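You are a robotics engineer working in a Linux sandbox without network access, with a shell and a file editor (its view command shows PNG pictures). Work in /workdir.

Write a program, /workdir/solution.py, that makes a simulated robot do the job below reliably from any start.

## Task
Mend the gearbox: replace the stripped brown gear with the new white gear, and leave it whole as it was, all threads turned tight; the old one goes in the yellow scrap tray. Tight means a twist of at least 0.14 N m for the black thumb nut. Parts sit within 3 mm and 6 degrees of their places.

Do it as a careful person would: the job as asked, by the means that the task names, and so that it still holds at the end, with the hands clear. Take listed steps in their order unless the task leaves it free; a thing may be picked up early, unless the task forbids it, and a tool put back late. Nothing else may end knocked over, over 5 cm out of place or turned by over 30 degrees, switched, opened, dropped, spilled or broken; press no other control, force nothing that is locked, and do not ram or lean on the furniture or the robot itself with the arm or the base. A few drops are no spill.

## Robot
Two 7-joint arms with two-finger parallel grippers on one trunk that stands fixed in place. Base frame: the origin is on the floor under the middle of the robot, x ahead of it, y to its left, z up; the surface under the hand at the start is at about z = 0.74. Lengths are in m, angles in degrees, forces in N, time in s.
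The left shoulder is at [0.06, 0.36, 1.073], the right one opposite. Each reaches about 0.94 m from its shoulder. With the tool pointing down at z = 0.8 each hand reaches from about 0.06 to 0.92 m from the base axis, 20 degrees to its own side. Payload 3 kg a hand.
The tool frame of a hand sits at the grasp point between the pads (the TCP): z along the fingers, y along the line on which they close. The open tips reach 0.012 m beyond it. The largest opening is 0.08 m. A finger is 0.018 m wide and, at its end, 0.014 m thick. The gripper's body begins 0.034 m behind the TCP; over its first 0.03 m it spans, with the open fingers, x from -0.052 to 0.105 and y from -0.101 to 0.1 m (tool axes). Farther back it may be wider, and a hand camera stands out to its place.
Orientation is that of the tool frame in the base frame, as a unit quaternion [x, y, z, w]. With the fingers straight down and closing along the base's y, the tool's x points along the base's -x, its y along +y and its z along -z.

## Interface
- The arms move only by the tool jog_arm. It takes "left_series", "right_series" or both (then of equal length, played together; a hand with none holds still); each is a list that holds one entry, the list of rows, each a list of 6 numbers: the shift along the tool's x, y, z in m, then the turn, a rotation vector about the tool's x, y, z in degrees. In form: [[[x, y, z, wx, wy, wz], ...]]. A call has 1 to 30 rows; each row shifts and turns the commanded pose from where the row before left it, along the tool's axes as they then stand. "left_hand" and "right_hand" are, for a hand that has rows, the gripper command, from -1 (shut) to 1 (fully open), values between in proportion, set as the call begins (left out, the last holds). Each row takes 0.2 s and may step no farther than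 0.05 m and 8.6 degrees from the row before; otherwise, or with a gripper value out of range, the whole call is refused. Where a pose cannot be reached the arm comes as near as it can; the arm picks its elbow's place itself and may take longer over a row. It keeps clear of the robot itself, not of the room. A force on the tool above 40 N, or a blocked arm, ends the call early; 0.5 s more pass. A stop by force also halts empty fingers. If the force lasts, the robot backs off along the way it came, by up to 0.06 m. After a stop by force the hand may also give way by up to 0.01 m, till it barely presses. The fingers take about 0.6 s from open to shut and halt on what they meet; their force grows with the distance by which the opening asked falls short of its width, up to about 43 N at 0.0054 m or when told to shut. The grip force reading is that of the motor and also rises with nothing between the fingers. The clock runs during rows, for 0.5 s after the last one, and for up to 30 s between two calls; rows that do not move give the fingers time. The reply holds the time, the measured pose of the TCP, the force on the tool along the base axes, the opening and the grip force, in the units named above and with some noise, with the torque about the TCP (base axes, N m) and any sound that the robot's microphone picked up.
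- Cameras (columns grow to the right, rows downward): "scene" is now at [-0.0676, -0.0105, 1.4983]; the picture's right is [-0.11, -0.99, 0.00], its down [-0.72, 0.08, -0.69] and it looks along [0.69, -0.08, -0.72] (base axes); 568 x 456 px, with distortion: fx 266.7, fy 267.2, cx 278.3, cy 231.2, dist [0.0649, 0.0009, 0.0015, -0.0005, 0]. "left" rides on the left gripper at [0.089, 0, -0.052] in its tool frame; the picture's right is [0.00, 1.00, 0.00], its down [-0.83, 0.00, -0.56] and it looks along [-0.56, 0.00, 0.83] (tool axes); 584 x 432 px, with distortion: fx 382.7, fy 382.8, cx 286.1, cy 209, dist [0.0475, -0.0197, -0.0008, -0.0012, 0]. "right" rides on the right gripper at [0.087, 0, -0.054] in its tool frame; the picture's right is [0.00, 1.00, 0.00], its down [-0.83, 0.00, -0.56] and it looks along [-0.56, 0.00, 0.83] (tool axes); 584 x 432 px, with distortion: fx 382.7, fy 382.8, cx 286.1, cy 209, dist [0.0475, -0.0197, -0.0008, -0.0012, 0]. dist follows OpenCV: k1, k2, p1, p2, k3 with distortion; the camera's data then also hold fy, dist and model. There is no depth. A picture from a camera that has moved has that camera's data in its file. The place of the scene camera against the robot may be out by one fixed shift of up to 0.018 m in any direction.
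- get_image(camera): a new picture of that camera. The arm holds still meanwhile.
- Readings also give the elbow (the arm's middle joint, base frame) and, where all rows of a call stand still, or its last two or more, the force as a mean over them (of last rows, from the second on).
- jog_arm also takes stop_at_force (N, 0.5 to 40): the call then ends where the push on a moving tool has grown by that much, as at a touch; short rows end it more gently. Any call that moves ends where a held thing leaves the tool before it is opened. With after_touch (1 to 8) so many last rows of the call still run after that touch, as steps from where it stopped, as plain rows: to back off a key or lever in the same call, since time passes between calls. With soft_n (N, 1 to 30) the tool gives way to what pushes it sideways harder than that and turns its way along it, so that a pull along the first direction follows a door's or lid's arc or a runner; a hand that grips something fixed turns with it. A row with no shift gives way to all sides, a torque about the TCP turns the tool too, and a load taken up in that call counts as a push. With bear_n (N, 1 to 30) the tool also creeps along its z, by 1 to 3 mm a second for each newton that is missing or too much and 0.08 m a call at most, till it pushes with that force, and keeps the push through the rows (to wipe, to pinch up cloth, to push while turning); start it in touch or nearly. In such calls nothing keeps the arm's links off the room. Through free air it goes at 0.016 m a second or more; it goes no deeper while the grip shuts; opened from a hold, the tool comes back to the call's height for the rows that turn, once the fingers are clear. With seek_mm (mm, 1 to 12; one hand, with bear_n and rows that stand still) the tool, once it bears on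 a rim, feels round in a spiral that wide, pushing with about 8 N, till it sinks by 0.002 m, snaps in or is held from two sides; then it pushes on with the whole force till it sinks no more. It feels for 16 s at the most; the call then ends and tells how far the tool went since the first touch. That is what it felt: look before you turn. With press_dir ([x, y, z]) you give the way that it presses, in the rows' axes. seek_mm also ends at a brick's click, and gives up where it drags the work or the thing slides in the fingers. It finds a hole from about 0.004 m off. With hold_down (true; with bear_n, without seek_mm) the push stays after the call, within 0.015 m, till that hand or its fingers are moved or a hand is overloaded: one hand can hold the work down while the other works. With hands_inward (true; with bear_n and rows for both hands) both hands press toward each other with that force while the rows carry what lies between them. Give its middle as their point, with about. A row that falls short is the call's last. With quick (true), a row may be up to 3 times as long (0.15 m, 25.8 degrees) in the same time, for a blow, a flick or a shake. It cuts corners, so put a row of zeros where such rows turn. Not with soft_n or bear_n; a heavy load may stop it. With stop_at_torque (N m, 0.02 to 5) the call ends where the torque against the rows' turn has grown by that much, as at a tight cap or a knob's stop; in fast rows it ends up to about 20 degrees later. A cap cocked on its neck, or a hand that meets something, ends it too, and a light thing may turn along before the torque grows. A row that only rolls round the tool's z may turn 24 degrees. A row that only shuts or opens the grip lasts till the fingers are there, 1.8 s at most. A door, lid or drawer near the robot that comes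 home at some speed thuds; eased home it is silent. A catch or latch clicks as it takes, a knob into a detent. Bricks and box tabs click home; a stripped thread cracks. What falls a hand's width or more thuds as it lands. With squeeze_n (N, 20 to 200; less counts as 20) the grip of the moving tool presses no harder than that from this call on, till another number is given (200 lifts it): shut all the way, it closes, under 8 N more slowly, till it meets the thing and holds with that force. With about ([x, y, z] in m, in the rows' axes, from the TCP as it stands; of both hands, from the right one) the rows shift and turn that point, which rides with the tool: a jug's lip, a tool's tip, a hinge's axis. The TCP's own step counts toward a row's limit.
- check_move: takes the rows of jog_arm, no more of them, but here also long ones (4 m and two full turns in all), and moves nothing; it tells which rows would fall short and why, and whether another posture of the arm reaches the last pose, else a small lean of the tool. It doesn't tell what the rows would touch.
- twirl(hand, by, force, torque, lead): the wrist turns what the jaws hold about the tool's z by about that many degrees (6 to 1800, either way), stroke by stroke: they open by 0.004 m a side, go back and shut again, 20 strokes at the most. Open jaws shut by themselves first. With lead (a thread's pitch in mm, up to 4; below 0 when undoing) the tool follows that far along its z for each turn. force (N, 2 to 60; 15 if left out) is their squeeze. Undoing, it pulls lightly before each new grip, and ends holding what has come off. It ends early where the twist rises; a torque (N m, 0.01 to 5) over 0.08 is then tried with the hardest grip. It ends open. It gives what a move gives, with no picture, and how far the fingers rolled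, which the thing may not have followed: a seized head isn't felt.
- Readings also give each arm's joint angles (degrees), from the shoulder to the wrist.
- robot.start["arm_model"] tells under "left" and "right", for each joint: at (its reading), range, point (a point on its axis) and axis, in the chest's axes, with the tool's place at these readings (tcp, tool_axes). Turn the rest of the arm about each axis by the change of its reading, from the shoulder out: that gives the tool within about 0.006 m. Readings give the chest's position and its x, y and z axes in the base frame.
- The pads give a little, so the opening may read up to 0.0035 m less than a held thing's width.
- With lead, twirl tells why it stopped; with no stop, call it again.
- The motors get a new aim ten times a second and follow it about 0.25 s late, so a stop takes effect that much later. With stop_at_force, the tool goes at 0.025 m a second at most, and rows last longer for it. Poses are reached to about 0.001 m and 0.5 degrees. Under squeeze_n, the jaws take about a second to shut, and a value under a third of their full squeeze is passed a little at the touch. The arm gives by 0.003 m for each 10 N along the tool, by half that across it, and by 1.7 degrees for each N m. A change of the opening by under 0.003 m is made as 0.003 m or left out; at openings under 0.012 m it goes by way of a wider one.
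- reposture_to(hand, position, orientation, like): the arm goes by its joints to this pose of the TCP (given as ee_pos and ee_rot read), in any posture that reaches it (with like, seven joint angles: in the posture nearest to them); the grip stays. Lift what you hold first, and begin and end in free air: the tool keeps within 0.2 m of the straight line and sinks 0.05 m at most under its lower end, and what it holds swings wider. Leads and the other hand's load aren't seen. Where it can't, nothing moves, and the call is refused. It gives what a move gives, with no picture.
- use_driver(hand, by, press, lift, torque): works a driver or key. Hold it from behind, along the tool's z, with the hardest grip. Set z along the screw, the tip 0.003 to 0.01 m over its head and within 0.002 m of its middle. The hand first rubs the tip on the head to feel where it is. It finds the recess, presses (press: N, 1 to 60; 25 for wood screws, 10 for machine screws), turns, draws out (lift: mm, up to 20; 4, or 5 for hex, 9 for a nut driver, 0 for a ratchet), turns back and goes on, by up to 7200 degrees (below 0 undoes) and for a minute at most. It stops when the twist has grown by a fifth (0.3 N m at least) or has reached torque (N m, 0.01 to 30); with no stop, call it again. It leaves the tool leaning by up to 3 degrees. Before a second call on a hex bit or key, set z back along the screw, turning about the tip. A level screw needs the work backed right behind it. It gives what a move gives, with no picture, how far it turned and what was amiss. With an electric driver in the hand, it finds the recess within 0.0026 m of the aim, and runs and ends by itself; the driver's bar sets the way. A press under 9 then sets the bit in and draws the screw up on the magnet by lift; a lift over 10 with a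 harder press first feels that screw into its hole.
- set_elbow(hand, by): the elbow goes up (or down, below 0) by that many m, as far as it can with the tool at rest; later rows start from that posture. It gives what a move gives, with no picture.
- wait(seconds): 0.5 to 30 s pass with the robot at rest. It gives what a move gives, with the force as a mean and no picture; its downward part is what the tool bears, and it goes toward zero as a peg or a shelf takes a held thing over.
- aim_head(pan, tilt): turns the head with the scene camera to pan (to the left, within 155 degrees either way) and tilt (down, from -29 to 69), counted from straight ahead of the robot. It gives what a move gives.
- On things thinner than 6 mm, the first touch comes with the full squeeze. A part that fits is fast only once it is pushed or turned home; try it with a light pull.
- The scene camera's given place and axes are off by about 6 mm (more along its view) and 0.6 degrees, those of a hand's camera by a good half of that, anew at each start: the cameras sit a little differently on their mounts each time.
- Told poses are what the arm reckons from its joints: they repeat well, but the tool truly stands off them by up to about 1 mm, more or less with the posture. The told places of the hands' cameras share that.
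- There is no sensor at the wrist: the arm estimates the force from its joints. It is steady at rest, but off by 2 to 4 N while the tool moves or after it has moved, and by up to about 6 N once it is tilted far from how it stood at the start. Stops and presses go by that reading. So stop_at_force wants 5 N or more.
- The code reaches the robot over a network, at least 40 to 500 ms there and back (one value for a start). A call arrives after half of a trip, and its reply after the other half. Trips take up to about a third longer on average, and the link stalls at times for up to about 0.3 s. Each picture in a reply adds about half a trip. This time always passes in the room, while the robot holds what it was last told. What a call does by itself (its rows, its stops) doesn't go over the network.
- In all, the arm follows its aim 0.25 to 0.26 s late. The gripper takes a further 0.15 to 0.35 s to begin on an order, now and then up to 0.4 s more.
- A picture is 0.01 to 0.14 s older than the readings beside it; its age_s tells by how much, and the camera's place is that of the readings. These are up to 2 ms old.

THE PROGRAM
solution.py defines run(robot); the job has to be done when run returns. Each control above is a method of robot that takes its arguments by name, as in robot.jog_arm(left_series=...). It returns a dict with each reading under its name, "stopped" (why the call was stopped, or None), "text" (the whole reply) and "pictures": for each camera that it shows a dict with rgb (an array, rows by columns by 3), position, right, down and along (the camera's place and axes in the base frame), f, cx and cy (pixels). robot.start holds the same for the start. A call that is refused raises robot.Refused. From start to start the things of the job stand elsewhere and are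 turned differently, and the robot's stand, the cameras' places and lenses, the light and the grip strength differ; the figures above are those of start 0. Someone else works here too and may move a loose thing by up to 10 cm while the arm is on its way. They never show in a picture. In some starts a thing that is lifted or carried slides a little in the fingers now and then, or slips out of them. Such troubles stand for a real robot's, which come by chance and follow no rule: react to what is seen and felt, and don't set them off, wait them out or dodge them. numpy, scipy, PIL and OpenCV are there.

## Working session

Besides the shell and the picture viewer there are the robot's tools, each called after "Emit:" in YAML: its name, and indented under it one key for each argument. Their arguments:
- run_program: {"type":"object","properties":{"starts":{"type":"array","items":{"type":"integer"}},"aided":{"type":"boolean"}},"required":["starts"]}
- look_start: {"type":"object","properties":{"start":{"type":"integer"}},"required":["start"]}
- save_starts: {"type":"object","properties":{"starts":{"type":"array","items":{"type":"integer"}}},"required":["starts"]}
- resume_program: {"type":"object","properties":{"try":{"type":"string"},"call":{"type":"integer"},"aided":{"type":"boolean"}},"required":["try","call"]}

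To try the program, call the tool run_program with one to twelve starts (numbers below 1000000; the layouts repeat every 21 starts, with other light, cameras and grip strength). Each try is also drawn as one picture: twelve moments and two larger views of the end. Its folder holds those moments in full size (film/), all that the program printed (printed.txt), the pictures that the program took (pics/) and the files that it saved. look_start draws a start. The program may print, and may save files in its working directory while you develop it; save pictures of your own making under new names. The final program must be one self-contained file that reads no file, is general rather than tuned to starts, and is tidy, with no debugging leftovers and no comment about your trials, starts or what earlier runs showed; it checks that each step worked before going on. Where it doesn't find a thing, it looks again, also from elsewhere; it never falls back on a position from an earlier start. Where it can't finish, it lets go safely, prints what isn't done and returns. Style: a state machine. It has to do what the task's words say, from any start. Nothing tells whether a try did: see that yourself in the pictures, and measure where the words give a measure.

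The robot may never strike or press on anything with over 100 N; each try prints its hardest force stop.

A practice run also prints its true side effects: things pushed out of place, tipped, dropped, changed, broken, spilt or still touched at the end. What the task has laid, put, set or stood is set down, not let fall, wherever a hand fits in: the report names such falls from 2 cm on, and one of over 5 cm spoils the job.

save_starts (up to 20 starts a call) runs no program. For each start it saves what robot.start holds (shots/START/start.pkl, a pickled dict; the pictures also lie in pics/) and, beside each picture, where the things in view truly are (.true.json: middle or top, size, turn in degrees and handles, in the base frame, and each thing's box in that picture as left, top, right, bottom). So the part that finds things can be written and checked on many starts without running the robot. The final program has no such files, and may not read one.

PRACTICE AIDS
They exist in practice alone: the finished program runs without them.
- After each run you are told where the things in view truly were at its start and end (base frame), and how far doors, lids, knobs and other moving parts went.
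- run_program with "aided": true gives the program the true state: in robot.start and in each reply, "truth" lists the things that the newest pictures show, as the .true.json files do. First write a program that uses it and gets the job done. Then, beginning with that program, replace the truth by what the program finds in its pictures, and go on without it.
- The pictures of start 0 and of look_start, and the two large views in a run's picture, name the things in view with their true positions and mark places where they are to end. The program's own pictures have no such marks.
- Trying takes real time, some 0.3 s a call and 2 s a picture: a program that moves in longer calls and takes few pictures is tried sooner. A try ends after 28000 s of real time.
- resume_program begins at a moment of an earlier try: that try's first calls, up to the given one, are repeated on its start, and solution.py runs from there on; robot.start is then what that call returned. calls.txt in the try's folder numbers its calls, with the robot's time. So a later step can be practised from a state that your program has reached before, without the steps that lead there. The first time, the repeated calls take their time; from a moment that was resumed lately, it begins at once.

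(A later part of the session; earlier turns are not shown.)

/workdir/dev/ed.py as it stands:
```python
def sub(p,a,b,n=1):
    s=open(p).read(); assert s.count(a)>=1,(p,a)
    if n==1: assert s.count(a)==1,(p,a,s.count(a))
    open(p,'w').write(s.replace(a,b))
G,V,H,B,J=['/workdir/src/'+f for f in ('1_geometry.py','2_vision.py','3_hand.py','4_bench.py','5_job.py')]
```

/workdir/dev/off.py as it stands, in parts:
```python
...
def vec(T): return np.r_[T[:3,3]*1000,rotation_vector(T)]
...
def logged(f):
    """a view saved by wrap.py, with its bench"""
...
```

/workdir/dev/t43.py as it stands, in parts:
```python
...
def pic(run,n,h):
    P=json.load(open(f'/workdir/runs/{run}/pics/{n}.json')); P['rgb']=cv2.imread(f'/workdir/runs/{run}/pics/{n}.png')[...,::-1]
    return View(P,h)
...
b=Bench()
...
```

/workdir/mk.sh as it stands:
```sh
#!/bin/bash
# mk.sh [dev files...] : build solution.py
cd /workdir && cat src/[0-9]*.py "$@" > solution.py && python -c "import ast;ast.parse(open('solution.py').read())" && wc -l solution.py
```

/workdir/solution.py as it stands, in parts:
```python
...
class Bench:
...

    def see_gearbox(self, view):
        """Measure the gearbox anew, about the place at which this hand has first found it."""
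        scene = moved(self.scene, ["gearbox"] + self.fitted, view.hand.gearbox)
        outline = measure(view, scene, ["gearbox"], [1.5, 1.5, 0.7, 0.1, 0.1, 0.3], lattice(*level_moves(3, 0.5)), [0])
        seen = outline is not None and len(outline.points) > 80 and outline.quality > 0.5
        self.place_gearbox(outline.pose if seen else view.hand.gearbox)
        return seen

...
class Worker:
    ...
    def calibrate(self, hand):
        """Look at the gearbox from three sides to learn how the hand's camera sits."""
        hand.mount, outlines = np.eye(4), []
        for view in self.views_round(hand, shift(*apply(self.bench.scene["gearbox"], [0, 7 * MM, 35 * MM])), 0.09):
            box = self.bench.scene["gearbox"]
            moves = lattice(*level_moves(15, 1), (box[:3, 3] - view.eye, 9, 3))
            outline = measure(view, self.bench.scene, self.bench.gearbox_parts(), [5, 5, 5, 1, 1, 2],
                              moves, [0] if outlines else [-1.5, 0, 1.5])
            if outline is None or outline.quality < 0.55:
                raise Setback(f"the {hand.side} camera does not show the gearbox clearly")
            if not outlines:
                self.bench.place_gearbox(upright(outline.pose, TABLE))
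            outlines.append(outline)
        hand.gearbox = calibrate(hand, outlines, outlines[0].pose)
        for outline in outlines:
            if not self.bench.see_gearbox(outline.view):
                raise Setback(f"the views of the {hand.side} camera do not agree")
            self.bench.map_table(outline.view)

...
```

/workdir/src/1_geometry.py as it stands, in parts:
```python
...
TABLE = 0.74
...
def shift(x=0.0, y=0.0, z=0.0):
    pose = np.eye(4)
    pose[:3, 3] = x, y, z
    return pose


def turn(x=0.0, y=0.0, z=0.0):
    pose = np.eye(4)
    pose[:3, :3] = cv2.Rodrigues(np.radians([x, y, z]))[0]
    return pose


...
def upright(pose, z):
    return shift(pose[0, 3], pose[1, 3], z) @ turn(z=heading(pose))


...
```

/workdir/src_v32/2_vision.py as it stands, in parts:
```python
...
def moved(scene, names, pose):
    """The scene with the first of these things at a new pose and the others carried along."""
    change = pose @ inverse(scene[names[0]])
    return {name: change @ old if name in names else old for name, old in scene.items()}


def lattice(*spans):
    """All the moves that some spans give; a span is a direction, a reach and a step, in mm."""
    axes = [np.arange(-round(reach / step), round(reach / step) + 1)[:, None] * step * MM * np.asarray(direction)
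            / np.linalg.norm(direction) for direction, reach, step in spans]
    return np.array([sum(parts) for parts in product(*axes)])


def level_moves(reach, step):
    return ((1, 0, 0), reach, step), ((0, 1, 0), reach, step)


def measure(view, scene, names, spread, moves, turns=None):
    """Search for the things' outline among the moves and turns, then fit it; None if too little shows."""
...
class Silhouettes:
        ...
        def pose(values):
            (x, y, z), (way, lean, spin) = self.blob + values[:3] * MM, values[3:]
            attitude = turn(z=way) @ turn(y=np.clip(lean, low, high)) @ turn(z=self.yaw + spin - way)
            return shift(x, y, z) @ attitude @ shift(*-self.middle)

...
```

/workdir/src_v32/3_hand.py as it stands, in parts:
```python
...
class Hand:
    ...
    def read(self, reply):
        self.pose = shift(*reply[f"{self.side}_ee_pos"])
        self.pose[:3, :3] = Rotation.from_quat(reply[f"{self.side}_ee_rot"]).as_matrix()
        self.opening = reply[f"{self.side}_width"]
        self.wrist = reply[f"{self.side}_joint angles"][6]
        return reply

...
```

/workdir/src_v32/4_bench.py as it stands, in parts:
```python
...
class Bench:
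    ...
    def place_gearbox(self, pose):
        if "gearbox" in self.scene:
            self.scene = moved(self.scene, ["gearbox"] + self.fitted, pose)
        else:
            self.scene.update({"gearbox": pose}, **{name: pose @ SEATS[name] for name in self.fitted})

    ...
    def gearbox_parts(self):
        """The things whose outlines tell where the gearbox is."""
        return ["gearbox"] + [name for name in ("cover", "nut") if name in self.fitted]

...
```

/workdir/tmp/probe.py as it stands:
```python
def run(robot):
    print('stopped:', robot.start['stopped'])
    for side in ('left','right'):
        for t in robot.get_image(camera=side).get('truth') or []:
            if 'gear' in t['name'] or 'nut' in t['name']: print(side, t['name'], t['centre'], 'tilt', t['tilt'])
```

View /workdir/tmp/a.png

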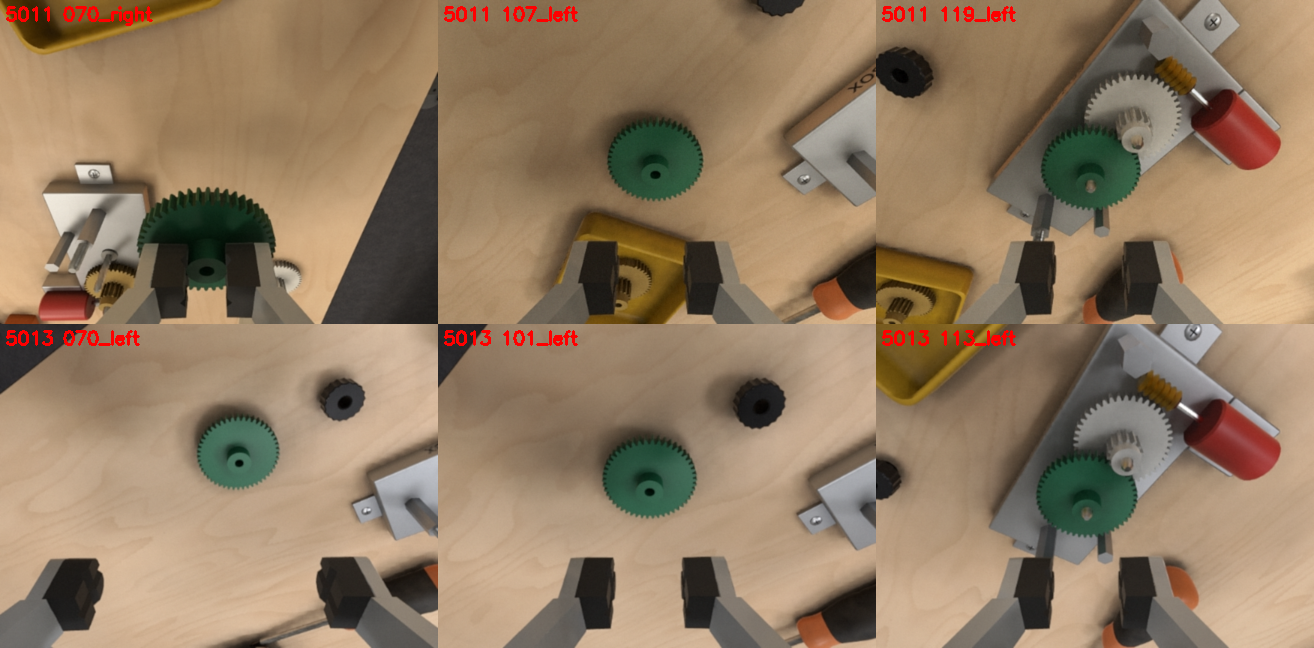

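Emit:
resume_program:
  try: "runs/032_start5011"
  call: 135
  aided: true

```text
start 5011: the program ran to its end; ended at 550 s after 2 calls; force stops 0; side effects: none; picture: runs/034_start5011/film.png
truly, at the start (base frame, m): new white gear middle [0.551, 0.067, 0.751], turned 32.0 degrees; large green gear middle [0.685, 0.021, 0.766], turned -90.0 degrees; clear gearbox cover middle [0.685, 0.028, 0.788], turned -90.0 degrees; black thumb nut middle [0.685, -0.022, 0.79], turned -90.0 degrees; stripped brown gear middle [0.685, 0.052, 0.765], turned -90.0 degrees; scrap top [0.661, -0.192, 0.744], turned -74.0 degrees; yellow scrap tray middle [0.661, -0.192, 0.751], turned -74.0 degrees; parts scale tare button middle [0.824, -0.325, 0.759], slid to -0.0 (shut 0.0, open 0.002); cross screwdriver middle [0.795, -0.11, 0.755], turned -82.0 degrees; parts scale middle [0.91, -0.27, 0.749], turned -90.0 degrees; front carton flap middle [0.828, 0.387, 0.825], turned to 25.0 degrees (shut 180.0, open 0.0); white block middle [0.788, 0.194, 0.752], turned -22.0 degrees
truly, at the end (base frame, m): new white gear middle [0.685, 0.052, 0.765], turned 33.0 degrees; large green gear middle [0.685, 0.021, 0.766], turned -90.0 degrees; clear gearbox cover middle [0.685, 0.028, 0.788], turned -90.0 degrees; black thumb nut middle [0.685, -0.022, 0.79], turned 104.0 degrees; stripped brown gear middle [0.66, -0.192, 0.755], turned -115.0 degrees; scrap top [0.661, -0.192, 0.744], turned -74.0 degrees; cross screwdriver middle [0.795, -0.11, 0.755], turned -82.0 degrees; yellow scrap tray middle [0.661, -0.192, 0.751], turned -74.0 degrees; orange block middle [0.793, 0.142, 0.752], turned -5.0 degrees; blue block middle [0.835, 0.146, 0.752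], turned -56.0 degrees; white block middle [0.788, 0.194, 0.752], turned -22.0 degrees; yellow block middle [0.84, 0.198, 0.752], turned -73.0 degrees; green block middle [0.793, 0.246, 0.752], turned -39.0 degrees; red block middle [0.835, 0.25, 0.752], turned -90.0 degrees; parts scale middle [0.91, -0.27, 0.749], turned -90.0 degrees; catch tray middle [1.057, -0.021, 0.754], turned -90.0 degrees
truly, parts that move: parts scale tare button slides from 0 (shut) to 2 (open) mm: -0 at the start, -0 to -0 on the way, -0 at the end; front carton flap turns from 180 (shut) to 0 (open) degrees: 25 at the start, 25 to 25 on the way, 25 at the end; belt speed dial turns from -120 (shut) to 120 (open) degrees: 0 at the start, 0 to 0 on the way, 0 at the end; belt toggle switch turns from 0 (shut) to 25 (open) degrees: 0 at the start, 0 to 0 on the way, 0 at the end; right carton flap turns from 180 (shut) to 0 (open) degrees: 38 at the start, 38 to 38 on the way, 38 at the end
stopped: the twist at the wrist rose to the torque asked for
left new white gear [0.685, 0.052, 0.765] tilt 0
left large green gear [0.685, 0.021, 0.766] tilt 0
left clear gearbox cover [0.685, 0.028, 0.788] tilt 0
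left black thumb nut [0.685, -0.022, 0.79] tilt 0
left stripped brown gear [0.66, -0.192, 0.755] tilt 0
right new white gear [0.685, 0.052, 0.765] tilt 0
right large green gear [0.685, 0.021, 0.766] tilt 0
right clear gearbox cover [0.685, 0.028, 0.788] tilt 0
right black thumb nut [0.685, -0.022, 0.79] tilt 0
right stripped brown gear [0.66, -0.192, 0.755] tilt 0
```

Emit:
resume_program:
  try: "runs/032_start5013"
  call: 131
  aided: true

```text
start 5013: the program ran to its end; ended at 590 s after 2 calls; force stops 0; side effects: none; picture: runs/035_start5013/film.png
truly, at the start (base frame, m): new white gear middle [0.785, 0.364, 0.751], turned 5.0 degrees; large green gear middle [0.785, 0.121, 0.766], turned -90.0 degrees; clear gearbox cover middle [0.785, 0.128, 0.788], turned -90.0 degrees; black thumb nut middle [0.785, 0.078, 0.79], turned -90.0 degrees; stripped brown gear middle [0.785, 0.152, 0.765], turned -90.0 degrees; scrap top [0.664, 0.176, 0.744], turned -21.0 degrees; yellow scrap tray middle [0.664, 0.176, 0.751], turned -21.0 degrees; parts scale tare button middle [0.924, -0.225, 0.759], slid to -0.0 (shut 0.0, open 0.002); cross screwdriver middle [0.895, -0.01, 0.755], turned -82.0 degrees
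truly, at the end (base frame, m): new white gear middle [0.785, 0.152, 0.765], turned 41.0 degrees; large green gear middle [0.785, 0.121, 0.766], turned -105.0 degrees; clear gearbox cover middle [0.785, 0.128, 0.788], turned -90.0 degrees; black thumb nut middle [0.785, 0.078, 0.79], turned -58.0 degrees; stripped brown gear middle [0.663, 0.177, 0.755], turned -5.0 degrees; scrap top [0.664, 0.176, 0.744], turned -21.0 degrees; cross screwdriver middle [0.895, -0.01, 0.755], turned -82.0 degrees; yellow scrap tray middle [0.664, 0.176, 0.751], turned -21.0 degrees; orange block middle [0.893, 0.242, 0.752], turned -5.0 degrees; blue block middle [0.935, 0.246, 0.752], turned -56.0 degrees; white block middle [0.888, 0.294, 0.752], turned -22.0 degrees; parts scale tare button middle [0.924, -0.225, 0.759], slid to -0.0 (shut 0.0, open 0.002); parts scale middle [1.01, -0.17, 0.749], turned -90.0 degrees; catch tray middle [1.157, 0.079, 0.754], turned -90.0 degrees
truly, parts that move: parts scale tare button slides from 0 (shut) to 2 (open) mm: -0 at the start, -0 to -0 on the way, -0 at the end; belt speed dial turns from -120 (shut) to 120 (open) degrees: 0 at the start, 0 to 0 on the way, 0 at the end; right carton flap turns from 180 (shut) to 0 (open) degrees: 38 at the start, 38 to 38 on the way, 38 at the end; front carton flap turns from 180 (shut) to 0 (open) degrees: 25 at the start, 25 to 25 on the way, 25 at the end
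stopped: the twist at the wrist rose to the torque asked for
left new white gear [0.785, 0.152, 0.765] tilt 0
left large green gear [0.785, 0.121, 0.766] tilt 0
left clear gearbox cover [0.785, 0.128, 0.788] tilt 0
left black thumb nut [0.785, 0.078, 0.79] tilt 0
left stripped brown gear [0.663, 0.177, 0.755] tilt 0
right new white gear [0.785, 0.152, 0.765] tilt 0
right large green gear [0.785, 0.121, 0.766] tilt 0
right clear gearbox cover [0.785, 0.128, 0.788] tilt 0
right black thumb nut [0.785, 0.078, 0.79] tilt 0
right stripped brown gear [0.663, 0.177, 0.755] tilt 0
```

```bash
cd /workdir && cp tmp/final_v32.py solution.py && md5sum solution.py
```

```text
638bb67ad0dca068745732a65d8eab40  solution.py
```

```bash
cd /workdir/dev && cat > t44.py <<'EOF'
exec(open('t43.py').read().split('first=b.scene')[0])
def two(v,scene,names,turns):
    box=scene['gearbox']; t=time.time()
    o=measure(v,scene,names,[5,5,5,1,1,2],lattice(*level_moves(15,1),(box[:3,3]-v.eye,9,3)),turns); t1=time.time()
    p=upright(o.pose,o.pose[2,3])
    o2=measure(v,moved(scene,names+[n for n in scene if n not in names],p),names,[5,5,5,1,1,2],lattice(*level_moves(2,.5),(box[:3,3]-v.eye,3,1)),[-.5,0,.5])
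    o3=measure(v,moved(scene,names+[n for n in scene if n not in names],o.pose),names,[5,5,5,1,1,2],lattice(*level_moves(2,.5),(box[:3,3]-v.eye,3,1)),[0])
    return o,o2,o3
b.place_gearbox(shift(.73582,-.02939,TABLE)@turn(z=-.18))
v=pic('032_start5021','006_left',h)
print([(round(o.quality,2),vec(o.pose)) for o in two(v,b.scene,b.gearbox_parts(),[0])])
rng=np.random.default_rng(0); R=[]
for run in sorted(glob.glob('/workdir/runs/031_*')):
    for n in range(1,7):
        v=logged(f'{run}/v{n:03d}.pkl'); bb=v.bench
        for k in range(3):
            sc=moved(bb.scene,list(bb.scene),shift(*rng.normal(0,.001,2))@bb.scene['gearbox']@turn(z=rng.normal(0,.3)))
            R.append([o.quality for o in two(v,sc,bb.gearbox_parts(),[0])])
R=np.array(R); print(R.shape); print(np.percentile(R,[0,1,5,25,50],axis=0))
EOF
python t44.py
```

```text
left [730. -24. 740.   0.   0.   1.] (427, np.float64(0.6978922716627635), array([734.91, -29.95, 736.55,  -0.3 ,  -0.29,  -0.23]))
right [734. -38. 740.   0.   0.   0.] (401, np.float64(0.7830423940149626), array([738.55, -32.78, 735.04,  -0.2 ,   0.03,  -0.06]))
[(np.float64(0.54), array([734.98, -29.28, 734.57,  -0.24,   0.33,  -0.16])), (np.float64(0.66), array([735.04, -28.45, 735.26,  -0.5 ,   0.25,  -0.04])), (np.float64(0.66), array([735.01, -28.47, 735.24,  -0.52,   0.31,  -0.05]))]
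(216, 3)
[[0.5  0.69 0.69]
 [0.67 0.69 0.69]
 [0.7  0.71 0.71]
 [0.76 0.76 0.76]
 [0.8  0.81 0.8 ]]
```

```bash
cd /workdir && python - <<'EOF'
exec(open('dev/ed.py').read())
sub(J,'''            box = self.bench.scene["gearbox"]
            moves = lattice(*level_moves(15, 1), (box[:3, 3] - view.eye, 9, 3))
            outline = measure(view, self.bench.scene, self.bench.gearbox_parts(), [5, 5, 5, 1, 1, 2],
                              moves, [0] if outlines else [-1.5, 0, 1.5])
''','''            outline = self.bench.gearbox_outline(view, [0] if outlines else [-1.5, 0, 1.5])
''')
sub(B,'''    def see_gearbox(self, view):
''','''    def gearbox_outline(self, view, turns):
        """Fit the gearbox, coarsely and then finely, in the view of a camera whose error is not yet known."""
        scene, sight = self.scene, self.scene["gearbox"][:3, 3] - view.eye
        for moves in (lattice(*level_moves(15, 1), (sight, 9, 3)), lattice(*level_moves(2, 0.5), (sight, 3, 1))):
            outline = measure(view, scene, self.gearbox_parts(), [5, 5, 5, 1, 1, 2], moves, turns)
            if outline is None:
                return None
            scene, turns = moved(scene, ["gearbox"] + self.fitted, outline.pose), [0]
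        return outline

    def see_gearbox(self, view):
''')
EOF
awk 'length>120{print FILENAME": "FNR": "length}' src/*.py; ./mk.sh && md5sum solution.py && rm -rf src_v36 && cp -r src src_v36 && cp solution.py tmp/final_v36.py
```

```text
1653 solution.py
87441670170b4b21d9355a1327547b63  solution.py
```

Emit:
run_program:
  starts: [5022,5023,5024,5025,5026,5027,5028,5029,5030,5031,5032,5033]
  aided: false

```text
start 5022: the program ran to its end; ended at 567 s after 143 calls; force stops 0; side effects: none; picture: runs/036_start5022/film.png
truly, at the start (base frame, m): new white gear middle [0.611, 0.022, 0.751], turned 83.0 degrees; large green gear middle [0.685, 0.071, 0.766], turned -90.0 degrees; clear gearbox cover middle [0.685, 0.078, 0.788], turned -90.0 degrees; black thumb nut middle [0.685, 0.028, 0.79], turned -90.0 degrees; stripped brown gear middle [0.685, 0.102, 0.765], turned -90.0 degrees; scrap top [0.64, -0.097, 0.744], turned -80.0 degrees; yellow scrap tray middle [0.64, -0.097, 0.751], turned -80.0 degrees; parts scale tare button middle [0.824, -0.275, 0.759], slid to -0.0 (shut 0.0, open 0.002); cross screwdriver middle [0.795, -0.06, 0.755], turned -82.0 degrees
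truly, at the end (base frame, m): new white gear middle [0.685, 0.102, 0.765], turned 98.0 degrees; large green gear middle [0.685, 0.071, 0.766], turned -105.0 degrees; clear gearbox cover middle [0.685, 0.078, 0.788], turned -90.0 degrees; black thumb nut middle [0.685, 0.028, 0.79], turned 66.0 degrees; stripped brown gear middle [0.64, -0.097, 0.755], turned -96.0 degrees; scrap top [0.64, -0.097, 0.744], turned -80.0 degrees
truly, parts that move: parts scale tare button slides from 0 (shut) to 2 (open) mm: -0 at the start, -0 to -0 on the way, -0 at the end; belt speed dial turns from -120 (shut) to 120 (open) degrees: 0 at the start, 0 to 0 on the way, 0 at the end; belt toggle switch turns from 0 (shut) to 25 (open) degrees: 0 at the start, 0 to 0 on the way, 0 at the end
The gearbox is mended.

start 5023: the program ran to its end; ended at 613 s after 144 calls; force stops 0; side effects: none; picture: runs/036_start5023/film.png
truly, at the start (base frame, m): new white gear middle [0.728, -0.134, 0.751], turned 80.0 degrees; large green gear middle [0.735, 0.021, 0.766], turned -90.0 degrees; clear gearbox cover middle [0.735, 0.028, 0.788], turned -90.0 degrees; black thumb nut middle [0.735, -0.022, 0.79], turned -90.0 degrees; stripped brown gear middle [0.735, 0.052, 0.765], turned -90.0 degrees; scrap top [0.626, 0.052, 0.744], turned -131.0 degrees; yellow scrap tray middle [0.626, 0.052, 0.751], turned -131.0 degrees; cross screwdriver middle [0.845, -0.11, 0.755], turned -82.0 degrees; parts scale tare button middle [0.874, -0.325, 0.759], slid to -0.0 (shut 0.0, open 0.002); white block middle [0.838, 0.194, 0.752], turned -22.0 degrees; orange block middle [0.843, 0.142, 0.752], turned -5.0 degrees; green block middle [0.843, 0.246, 0.752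], turned -39.0 degrees
truly, at the end (base frame, m): new white gear middle [0.735, 0.052, 0.765], turned 82.0 degrees; large green gear middle [0.735, 0.021, 0.766], turned -90.0 degrees; clear gearbox cover middle [0.735, 0.028, 0.788], turned -90.0 degrees; black thumb nut middle [0.735, -0.022, 0.79], turned -80.0 degrees; stripped brown gear middle [0.625, 0.054, 0.755], turned -23.0 degrees; scrap top [0.626, 0.052, 0.744], turned -131.0 degrees
truly, parts that move: parts scale tare button slides from 0 (shut) to 2 (open) mm: -0 at the start, -0 to -0 on the way, -0 at the end; belt speed dial turns from -120 (shut) to 120 (open) degrees: 0 at the start, 0 to 0 on the way, 0 at the end; belt toggle switch turns from 0 (shut) to 25 (open) degrees: 0 at the start, 0 to 0 on the way, 0 at the end; front carton flap turns from 180 (shut) to 0 (open) degrees: 25 at the start, 25 to 25 on the way, 25 at the end
The gearbox is mended.

start 5024: the program ran to its end; ended at 627 s after 140 calls; force stops 0; side effects: none; picture: runs/036_start5024/film.png
truly, at the start (base frame, m): new white gear middle [0.577, 0.016, 0.751], turned 48.0 degrees; large green gear middle [0.685, 0.071, 0.766], turned -90.0 degrees; clear gearbox cover middle [0.685, 0.078, 0.788], turned -90.0 degrees; black thumb nut middle [0.685, 0.028, 0.79], turned -90.0 degrees; stripped brown gear middle [0.685, 0.102, 0.765], turned -90.0 degrees; scrap top [0.575, -0.096, 0.744], turned -90.0 degrees; yellow scrap tray middle [0.575, -0.096, 0.751], turned -90.0 degrees; cross screwdriver middle [0.795, -0.06, 0.755], turned -82.0 degrees; parts scale tare button middle [0.824, -0.275, 0.759], slid to -0.0 (shut 0.0, open 0.002); white block middle [0.788, 0.244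, 0.752], turned -22.0 degrees; orange block middle [0.793, 0.192, 0.752], turned -5.0 degrees; green block middle [0.793, 0.296, 0.752], turned -39.0 degrees; front carton flap middle [0.828, 0.437, 0.825], turned to 25.0 degrees (shut 180.0, open 0.0); parts scale middle [0.91, -0.22, 0.749], turned -90.0 degrees; blue block middle [0.835, 0.196, 0.752], turned -56.0 degrees; yellow block middle [0.84, 0.248, 0.752], turned -73.0 degrees
truly, at the end (base frame, m): new white gear middle [0.685, 0.102, 0.765], turned 49.0 degrees; large green gear middle [0.685, 0.071, 0.766], turned -45.0 degrees; clear gearbox cover middle [0.685, 0.079, 0.788], turned -90.0 degrees; black thumb nut middle [0.685, 0.028, 0.79], turned 132.0 degrees; stripped brown gear middle [0.576, -0.096, 0.755], turned -106.0 degrees; scrap top [0.575, -0.096, 0.744], turned -90.0 degrees
truly, parts that move: parts scale tare button slides from 0 (shut) to 2 (open) mm: -0 at the start, -0 to -0 on the way, -0 at the end; front carton flap turns from 180 (shut) to 0 (open) degrees: 25 at the start, 25 to 25 on the way, 25 at the end; belt speed dial turns from -120 (shut) to 120 (open) degrees: 0 at the start, 0 to 0 on the way, 0 at the end; belt toggle switch turns from 0 (shut) to 25 (open) degrees: 0 at the start, 0 to 0 on the way, 0 at the end; right carton flap turns from 180 (shut) to 0 (open) degrees: 38 at the start, 38 to 38 on the way, 38 at the end
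The gearbox is mended.

start 5025: the program ran to its end; ended at 577 s after 138 calls; force stops 0; side effects: none; picture: runs/036_start5025/film.png
truly, at the start (base frame, m): new white gear middle [0.557, 0.082, 0.751], turned -173.0 degrees; large green gear middle [0.685, -0.029, 0.766], turned -90.0 degrees; clear gearbox cover middle [0.685, -0.022, 0.788], turned -90.0 degrees; black thumb nut middle [0.685, -0.072, 0.79], turned -90.0 degrees; stripped brown gear middle [0.685, 0.002, 0.765], turned -90.0 degrees; scrap top [0.575, -0.198, 0.744], turned -84.0 degrees; yellow scrap tray middle [0.575, -0.198, 0.751], turned -84.0 degrees; cross screwdriver middle [0.795, -0.16, 0.755], turned -82.0 degrees; parts scale tare button middle [0.824, -0.375, 0.759], slid to -0.0 (shut 0.0, open 0.002)
truly, at the end (base frame, m): new white gear middle [0.685, 0.002, 0.765], turned -172.0 degrees; large green gear middle [0.685, -0.029, 0.766], turned -60.0 degrees; clear gearbox cover middle [0.685, -0.021, 0.788], turned -90.0 degrees; black thumb nut middle [0.685, -0.072, 0.79], turned 142.0 degrees; stripped brown gear middle [0.574, -0.198, 0.755], turned -117.0 degrees; scrap top [0.575, -0.198, 0.744], turned -84.0 degrees; yellow scrap tray middle [0.575, -0.198, 0.751], turned -84.0 degrees
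truly, parts that move: parts scale tare button slides from 0 (shut) to 2 (open) mm: -0 at the start, -0 to -0 on the way, -0 at the end; belt speed dial turns from -120 (shut) to 120 (open) degrees: 0 at the start, 0 to 0 on the way, 0 at the end; belt toggle switch turns from 0 (shut) to 25 (open) degrees: 0 at the start, 0 to 0 on the way, 0 at the end; right carton flap turns from 180 (shut) to 0 (open) degrees: 38 at the start, 38 to 38 on the way, 38 at the end; front carton flap turns from 180 (shut) to 0 (open) degrees: 25 at the start, 25 to 25 on the way, 25 at the end
While trying to take the cover off: the cover has slipped out of the fingers.
The gearbox is mended.

start 5026: the program ran to its end; ended at 639 s after 145 calls; force stops 0; side effects: none; picture: runs/036_start5026/film.png
truly, at the start (base frame, m): new white gear middle [0.643, 0.11, 0.751], turned -12.0 degrees; large green gear middle [0.685, -0.079, 0.766], turned -90.0 degrees; clear gearbox cover middle [0.685, -0.072, 0.788], turned -90.0 degrees; black thumb nut middle [0.685, -0.122, 0.79], turned -90.0 degrees; stripped brown gear middle [0.685, -0.048, 0.765], turned -90.0 degrees; scrap top [0.577, -0.054, 0.744], turned -157.0 degrees; front carton flap middle [0.828, 0.287, 0.825], turned to 25.0 degrees (shut 180.0, open 0.0); green block middle [0.793, 0.146, 0.752], turned -39.0 degrees; right carton flap middle [0.902, 0.206, 0.827], turned to 38.0 degrees (shut 180.0, open 0.0); white block middle [0.788, 0.094, 0.752], turned -22.0 degrees; red block middle [0.835, 0.15, 0.752], turned -90.0 degrees; yellow block middle [0.84, 0.098, 0.752], turned -73.0 degrees; left carton flap middle [0.902, 0.373, 0.811], turned to -0.0 degrees (shut 180.0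, open 0.0); sixth signal lead middle [0.842, 0.377, 0.75]; orange block middle [0.793, 0.042, 0.752], turned -5.0 degrees; small carton middle [0.902, 0.287, 0.775], turned -90.0 degrees
truly, at the end (base frame, m): new white gear middle [0.685, -0.048, 0.765], turned -8.0 degrees; large green gear middle [0.685, -0.079, 0.766], turned -105.0 degrees; clear gearbox cover middle [0.685, -0.071, 0.788], turned -90.0 degrees; black thumb nut middle [0.685, -0.122, 0.79], turned 137.0 degrees; stripped brown gear middle [0.577, -0.054, 0.755], turned -100.0 degrees; scrap top [0.577, -0.054, 0.744], turned -157.0 degrees
truly, parts that move: front carton flap turns from 180 (shut) to 0 (open) degrees: 25 at the start, 25 to 25 on the way, 25 at the end; right carton flap turns from 180 (shut) to 0 (open) degrees: 38 at the start, 38 to 38 on the way, 38 at the end; left carton flap turns from 180 (shut) to 0 (open) degrees: -0 at the start, -0 to -0 on the way, -0 at the end; belt speed dial turns from -120 (shut) to 120 (open) degrees: 0 at the start, 0 to 0 on the way, 0 at the end; belt toggle switch turns from 0 (shut) to 25 (open) degrees: 0 at the start, 0 to 0 on the way, 0 at the end; parts scale tare button slides from 0 (shut) to 2 (open) mm: -0 at the start, -0 to -0 on the way, -0 at the end
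The gearbox is mended.

start 5027: the program ran to its end; ended at 622 s after 147 calls; force stops 0; side effects: none; picture: runs/036_start5027/film.png
truly, at the start (base frame, m): new white gear middle [0.604, 0.192, 0.751], turned 132.0 degrees; large green gear middle [0.685, 0.021, 0.766], turned -90.0 degrees; clear gearbox cover middle [0.685, 0.028, 0.788], turned -90.0 degrees; black thumb nut middle [0.685, -0.022, 0.79], turned -90.0 degrees; stripped brown gear middle [0.685, 0.052, 0.765], turned -90.0 degrees; scrap top [0.683, -0.157, 0.744], turned 174.0 degrees; yellow scrap tray middle [0.683, -0.157, 0.751], turned 174.0 degrees; cross screwdriver middle [0.795, -0.11, 0.755], turned -82.0 degrees; parts scale tare button middle [0.824, -0.325, 0.759], slid to -0.0 (shut 0.0, open 0.002); green block middle [0.793, 0.246, 0.752], turned -39.0 degrees; white block middle [0.788, 0.194, 0.752], turned -22.0 degrees; front carton flap middle [0.828, 0.387, 0.825], turned to 25.0 degrees (shut 180.0, open 0.0); orange block middle [0.793, 0.142, 0.752], turned -5.0 degrees
truly, at the end (base frame, m): new white gear middle [0.685, 0.052, 0.765], turned 114.0 degrees; large green gear middle [0.685, 0.021, 0.766], turned -90.0 degrees; clear gearbox cover middle [0.685, 0.028, 0.788], turned -90.0 degrees; black thumb nut middle [0.685, -0.022, 0.79], turned 64.0 degrees; stripped brown gear middle [0.683, -0.158, 0.755], turned -114.0 degrees; scrap top [0.683, -0.157, 0.744], turned 174.0 degrees
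truly, parts that move: parts scale tare button slides from 0 (shut) to 2 (open) mm: -0 at the start, -0 to -0 on the way, -0 at the end; front carton flap turns from 180 (shut) to 0 (open) degrees: 25 at the start, 25 to 25 on the way, 25 at the end; belt speed dial turns from -120 (shut) to 120 (open) degrees: 0 at the start, 0 to 0 on the way, 0 at the end; belt toggle switch turns from 0 (shut) to 25 (open) degrees: 0 at the start, 0 to 0 on the way, 0 at the end
The gearbox is mended.

start 5028: the program ran to its end; ended at 594 s after 148 calls; force stops 0; side effects: none; picture: runs/036_start5028/film.png
truly, at the start (base frame, m): new white gear middle [0.67, 0.067, 0.751], turned 10.0 degrees; large green gear middle [0.735, -0.079, 0.766], turned -90.0 degrees; clear gearbox cover middle [0.735, -0.072, 0.788], turned -90.0 degrees; black thumb nut middle [0.735, -0.122, 0.79], turned -90.0 degrees; stripped brown gear middle [0.735, -0.048, 0.765], turned -90.0 degrees; scrap top [0.655, -0.306, 0.744], turned -64.0 degrees; yellow scrap tray middle [0.655, -0.306, 0.751], turned -64.0 degrees; front carton flap middle [0.878, 0.287, 0.825], turned to 25.0 degrees (shut 180.0, open 0.0); green block middle [0.843, 0.146, 0.752], turned -39.0 degrees; white block middle [0.838, 0.094, 0.752], turned -22.0 degrees; orange block middle [0.843, 0.042, 0.752], turned -5.0 degrees; red block middle [0.885, 0.15, 0.752], turned -90.0 degrees; right carton flap middle [0.952, 0.206, 0.827], turned to 38.0 degrees (shut 180.0, open 0.0); yellow block middle [0.89, 0.098, 0.752], turned -73.0 degrees; blue block middle [0.885, 0.046, 0.752], turned -56.0 degrees
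truly, at the end (base frame, m): new white gear middle [0.735, -0.048, 0.765], turned 25.0 degrees; large green gear middle [0.735, -0.079, 0.766], turned -45.0 degrees; clear gearbox cover middle [0.735, -0.071, 0.788], turned -90.0 degrees; black thumb nut middle [0.735, -0.122, 0.79], turned 122.0 degrees; stripped brown gear middle [0.653, -0.306, 0.755], turned -121.0 degrees; scrap top [0.655, -0.306, 0.744], turned -64.0 degrees; yellow scrap tray middle [0.655, -0.306, 0.751], turned -64.0 degrees
truly, parts that move: front carton flap turns from 180 (shut) to 0 (open) degrees: 25 at the start, 25 to 25 on the way, 25 at the end; right carton flap turns from 180 (shut) to 0 (open) degrees: 38 at the start, 38 to 38 on the way, 38 at the end; belt speed dial turns from -120 (shut) to 120 (open) degrees: 0 at the start, 0 to 0 on the way, 0 at the end; belt toggle switch turns from 0 (shut) to 25 (open) degrees: 0 at the start, 0 to 0 on the way, 0 at the end; parts scale tare button slides from 0 (shut) to 2 (open) mm: -0 at the start, -0 to -0 on the way, -0 at the end
While trying to fit the green gear: the fingers have not closed on the green gear.
The gearbox is mended.

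start 5029: the program ran to its end; ended at 595 s after 145 calls; force stops 0; side effects: none; picture: runs/036_start5029/film.png
truly, at the start (base frame, m): new white gear middle [0.592, 0.201, 0.751], turned -4.0 degrees; large green gear middle [0.735, 0.071, 0.766], turned -90.0 degrees; clear gearbox cover middle [0.735, 0.078, 0.788], turned -90.0 degrees; black thumb nut middle [0.735, 0.028, 0.79], turned -90.0 degrees; stripped brown gear middle [0.735, 0.102, 0.765], turned -90.0 degrees; scrap top [0.71, -0.081, 0.744], turned -123.0 degrees; yellow scrap tray middle [0.71, -0.081, 0.751], turned -123.0 degrees; cross screwdriver middle [0.845, -0.06, 0.755], turned -82.0 degrees; parts scale tare button middle [0.874, -0.275, 0.759], slid to -0.0 (shut 0.0, open 0.002)
truly, at the end (base frame, m): new white gear middle [0.735, 0.102, 0.765], turned 57.0 degrees; large green gear middle [0.735, 0.071, 0.766], turned -120.0 degrees; clear gearbox cover middle [0.735, 0.078, 0.788], turned -90.0 degrees; black thumb nut middle [0.735, 0.028, 0.79], turned 40.0 degrees; stripped brown gear middle [0.71, -0.081, 0.755], turned -16.0 degrees; scrap top [0.71, -0.081, 0.744], turned -123.0 degrees
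truly, parts that move: parts scale tare button slides from 0 (shut) to 2 (open) mm: -0 at the start, -0 to -0 on the way, -0 at the end; belt speed dial turns from -120 (shut) to 120 (open) degrees: 0 at the start, 0 to 0 on the way, 0 at the end; belt toggle switch turns from 0 (shut) to 25 (open) degrees: 0 at the start, 0 to 0 on the way, 0 at the end
The gearbox is mended.

start 5030: the program ran to its end; ended at 585 s after 143 calls; force stops 0; side effects: none; picture: runs/036_start5030/film.png
truly, at the start (base frame, m): new white gear middle [0.63, 0.034, 0.751], turned 157.0 degrees; large green gear middle [0.735, 0.071, 0.766], turned -90.0 degrees; clear gearbox cover middle [0.735, 0.078, 0.788], turned -90.0 degrees; black thumb nut middle [0.735, 0.028, 0.79], turned -90.0 degrees; stripped brown gear middle [0.735, 0.102, 0.765], turned -90.0 degrees; scrap top [0.631, -0.133, 0.744], turned -95.0 degrees; yellow scrap tray middle [0.631, -0.133, 0.751], turned -95.0 degrees; cross screwdriver middle [0.845, -0.06, 0.755], turned -82.0 degrees; parts scale tare button middle [0.874, -0.275, 0.759], slid to -0.0 (shut 0.0, open 0.002)
truly, at the end (base frame, m): new white gear middle [0.735, 0.102, 0.765], turned -156.0 degrees; large green gear middle [0.735, 0.071, 0.766], turned -120.0 degrees; clear gearbox cover middle [0.735, 0.079, 0.788], turned -90.0 degrees; black thumb nut middle [0.735, 0.028, 0.79], turned 66.0 degrees; stripped brown gear middle [0.631, -0.132, 0.755], turned -37.0 degrees; scrap top [0.631, -0.133, 0.744], turned -95.0 degrees
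truly, parts that move: parts scale tare button slides from 0 (shut) to 2 (open) mm: -0 at the start, -0 to -0 on the way, -0 at the end; belt speed dial turns from -120 (shut) to 120 (open) degrees: 0 at the start, 0 to 0 on the way, 0 at the end; belt toggle switch turns from 0 (shut) to 25 (open) degrees: 0 at the start, 0 to 0 on the way, 0 at the end; right carton flap turns from 180 (shut) to 0 (open) degrees: 38 at the start, 38 to 38 on the way, 38 at the end; front carton flap turns from 180 (shut) to 0 (open) degrees: 25 at the start, 25 to 25 on the way, 25 at the end
The gearbox is mended.

start 5031: the program ran to its end; ended at 605 s after 144 calls; force stops 0; side effects: none; picture: runs/036_start5031/film.png
truly, at the start (base frame, m): new white gear middle [0.798, 0.16, 0.751], turned -97.0 degrees; large green gear middle [0.785, 0.021, 0.766], turned -90.0 degrees; clear gearbox cover middle [0.785, 0.028, 0.788], turned -90.0 degrees; black thumb nut middle [0.785, -0.022, 0.79], turned -90.0 degrees; stripped brown gear middle [0.785, 0.052, 0.765], turned -90.0 degrees; scrap top [0.733, -0.128, 0.744], turned -60.0 degrees; yellow scrap tray middle [0.733, -0.128, 0.751], turned -60.0 degrees; front carton flap middle [0.928, 0.387, 0.825], turned to 25.0 degrees (shut 180.0, open 0.0); green block middle [0.893, 0.246, 0.752], turned -39.0 degrees; white block middle [0.888, 0.194, 0.752], turned -22.0 degrees; orange block middle [0.893, 0.142, 0.752], turned -5.0 degrees; red block middle [0.935, 0.25, 0.752], turned -90.0 degrees; yellow block middle [0.94, 0.198, 0.752], turned -73.0 degrees; cross screwdriver middle [0.895, -0.11, 0.755], turned -82.0 degrees; right carton flap middle [1.002, 0.306, 0.827], turned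 to 38.0 degrees (shut 180.0, open 0.0)
truly, at the end (base frame, m): new white gear middle [0.785, 0.052, 0.765], turned -41.0 degrees; large green gear middle [0.785, 0.021, 0.766], turned -105.0 degrees; clear gearbox cover middle [0.785, 0.028, 0.788], turned -90.0 degrees; stripped brown gear middle [0.732, -0.127, 0.755], turned -76.0 degrees; scrap top [0.733, -0.128, 0.744], turned -60.0 degrees
truly, parts that move: front carton flap turns from 180 (shut) to 0 (open) degrees: 25 at the start, 25 to 25 on the way, 25 at the end; right carton flap turns from 180 (shut) to 0 (open) degrees: 38 at the start, 38 to 38 on the way, 38 at the end; belt speed dial turns from -120 (shut) to 120 (open) degrees: 0 at the start, 0 to 0 on the way, 0 at the end; belt toggle switch turns from 0 (shut) to 25 (open) degrees: 0 at the start, 0 to 0 on the way, 0 at the end; left carton flap turns from 180 (shut) to 0 (open) degrees: -0 at the start, -0 to -0 on the way, -0 at the end; parts scale tare button slides from 0 (shut) to 2 (open) mm: -0 at the start, -0 to -0 on the way, -0 at the end
The gearbox is mended.

start 5032: the program ran to its end; ended at 624 s after 139 calls; force stops 0; side effects: none; picture: runs/036_start5032/film.png
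truly, at the start (base frame, m): new white gear middle [0.551, 0.067, 0.751], turned 32.0 degrees; large green gear middle [0.685, 0.021, 0.766], turned -90.0 degrees; clear gearbox cover middle [0.685, 0.028, 0.788], turned -90.0 degrees; black thumb nut middle [0.685, -0.022, 0.79], turned -90.0 degrees; stripped brown gear middle [0.685, 0.052, 0.765], turned -90.0 degrees; scrap top [0.661, -0.192, 0.744], turned -74.0 degrees; yellow scrap tray middle [0.661, -0.192, 0.751], turned -74.0 degrees; white block middle [0.788, 0.194, 0.752], turned -22.0 degrees; green block middle [0.793, 0.246, 0.752], turned -39.0 degrees; orange block middle [0.793, 0.142, 0.752], turned -5.0 degrees; front carton flap middle [0.828, 0.387, 0.825], turned to 25.0 degrees (shut 180.0, open 0.0); red block middle [0.835, 0.25, 0.752], turned -90.0 degrees; yellow block middle [0.84, 0.198, 0.752], turned -73.0 degrees; right carton flap middle [0.902, 0.306, 0.827], turned to 38.0 degrees (shut 180.0, open 0.0); blue block middle [0.835, 0.146, 0.752], turned -56.0 degrees
truly, at the end (base frame, m): new white gear middle [0.685, 0.052, 0.765], turned 33.0 degrees; large green gear middle [0.685, 0.021, 0.766], turned -45.0 degrees; clear gearbox cover middle [0.685, 0.029, 0.788], turned -90.0 degrees; black thumb nut middle [0.685, -0.022, 0.79], turned 149.0 degrees; stripped brown gear middle [0.66, -0.192, 0.755], turned -115.0 degrees; scrap top [0.661, -0.192, 0.744], turned -74.0 degrees
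truly, parts that move: front carton flap turns from 180 (shut) to 0 (open) degrees: 25 at the start, 25 to 25 on the way, 25 at the end; right carton flap turns from 180 (shut) to 0 (open) degrees: 38 at the start, 38 to 38 on the way, 38 at the end; belt speed dial turns from -120 (shut) to 120 (open) degrees: 0 at the start, 0 to 0 on the way, 0 at the end; belt toggle switch turns from 0 (shut) to 25 (open) degrees: 0 at the start, 0 to 0 on the way, 0 at the end; parts scale tare button slides from 0 (shut) to 2 (open) mm: -0 at the start, -0 to -0 on the way, -0 at the end
The gearbox is mended.

start 5033: the program ran to its end; ended at 617 s after 143 calls; force stops 0; side effects: none; picture: runs/036_start5033/film.png
truly, at the start (base frame, m): new white gear middle [0.629, 0.176, 0.751], turned -16.0 degrees; large green gear middle [0.735, -0.029, 0.766], turned -90.0 degrees; clear gearbox cover middle [0.735, -0.022, 0.788], turned -90.0 degrees; black thumb nut middle [0.735, -0.072, 0.79], turned -90.0 degrees; stripped brown gear middle [0.735, 0.002, 0.765], turned -90.0 degrees; scrap top [0.622, -0.039, 0.744], turned 71.0 degrees; front carton flap middle [0.878, 0.337, 0.825], turned to 25.0 degrees (shut 180.0, open 0.0); green block middle [0.843, 0.196, 0.752], turned -39.0 degrees; white block middle [0.838, 0.144, 0.752], turned -22.0 degrees; yellow scrap tray middle [0.622, -0.039, 0.751], turned 71.0 degrees; red block middle [0.885, 0.2, 0.752], turned -90.0 degrees; orange block middle [0.843, 0.092, 0.752], turned -5.0 degrees; right carton flap middle [0.952, 0.256, 0.827], turned to 38.0 degrees (shut 180.0, open 0.0); yellow block middle [0.89, 0.148, 0.752], turned -73.0 degrees; blue block middle [0.885, 0.096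, 0.752], turned -56.0 degrees
truly, at the end (base frame, m): new white gear middle [0.735, 0.002, 0.765], turned 41.0 degrees; large green gear middle [0.735, -0.029, 0.766], turned -105.0 degrees; clear gearbox cover middle [0.735, -0.021, 0.788], turned -90.0 degrees; black thumb nut middle [0.735, -0.072, 0.79], turned 125.0 degrees; stripped brown gear middle [0.622, -0.04, 0.755], turned -93.0 degrees; scrap top [0.622, -0.039, 0.744], turned 71.0 degrees
truly, parts that move: front carton flap turns from 180 (shut) to 0 (open) degrees: 25 at the start, 25 to 25 on the way, 25 at the end; right carton flap turns from 180 (shut) to 0 (open) degrees: 38 at the start, 38 to 38 on the way, 38 at the end; belt toggle switch turns from 0 (shut) to 25 (open) degrees: 0 at the start, 0 to 0 on the way, 0 at the end; parts scale tare button slides from 0 (shut) to 2 (open) mm: -0 at the start, -0 to -0 on the way, -0 at the end; belt speed dial turns from -120 (shut) to 120 (open) degrees: 0 at the start, 0 to 0 on the way, 0 at the end
The gearbox is mended.
```

```bash
cd /workdir && python - <<'EOF'
import cv2,numpy as np,glob
T=[]
for s in range(5022,5034):
    d=f'runs/036_start{s}'; fs=sorted(glob.glob(d+'/pics/*.png'))
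    calls=[l.split() for l in open(d+'/calls.txt')]
    last=max(i for i,c in enumerate(calls) if c[-1]=='twirl'); after=sum(c[-1]=='get_image' for c in calls[last:])
    im=cv2.resize(cv2.imread(fs[-after]),(438,324)); cv2.putText(im,str(s),(5,20),0,0.6,(0,0,255),2); T.append(im)
cv2.imwrite('tmp/a.png',np.vstack([np.hstack(T[i:i+4]) for i in (0,4,8)]))
EOF
grep twirl runs/036_start5031/calls.txt | tail -1
```

```text
138 597.9 s twirl
```

View /workdir/tmp/a.png

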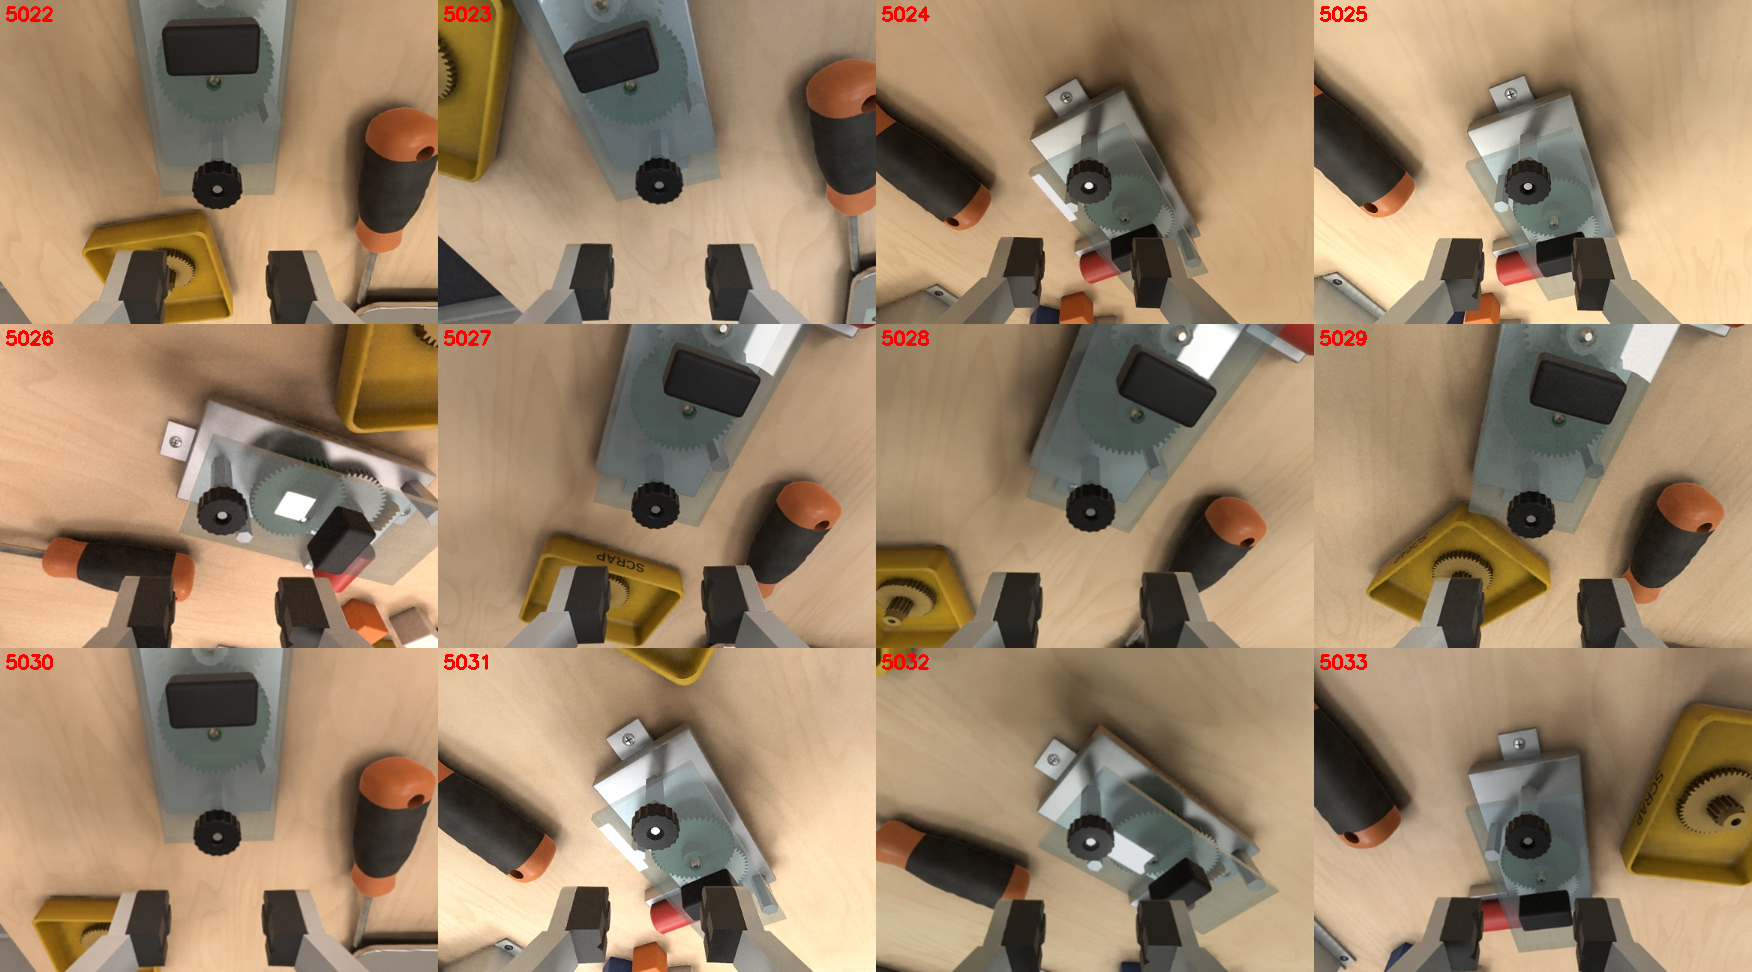

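```bash
cd /workdir && cp tmp/probe.py solution.py
```

```text
(no output)
```

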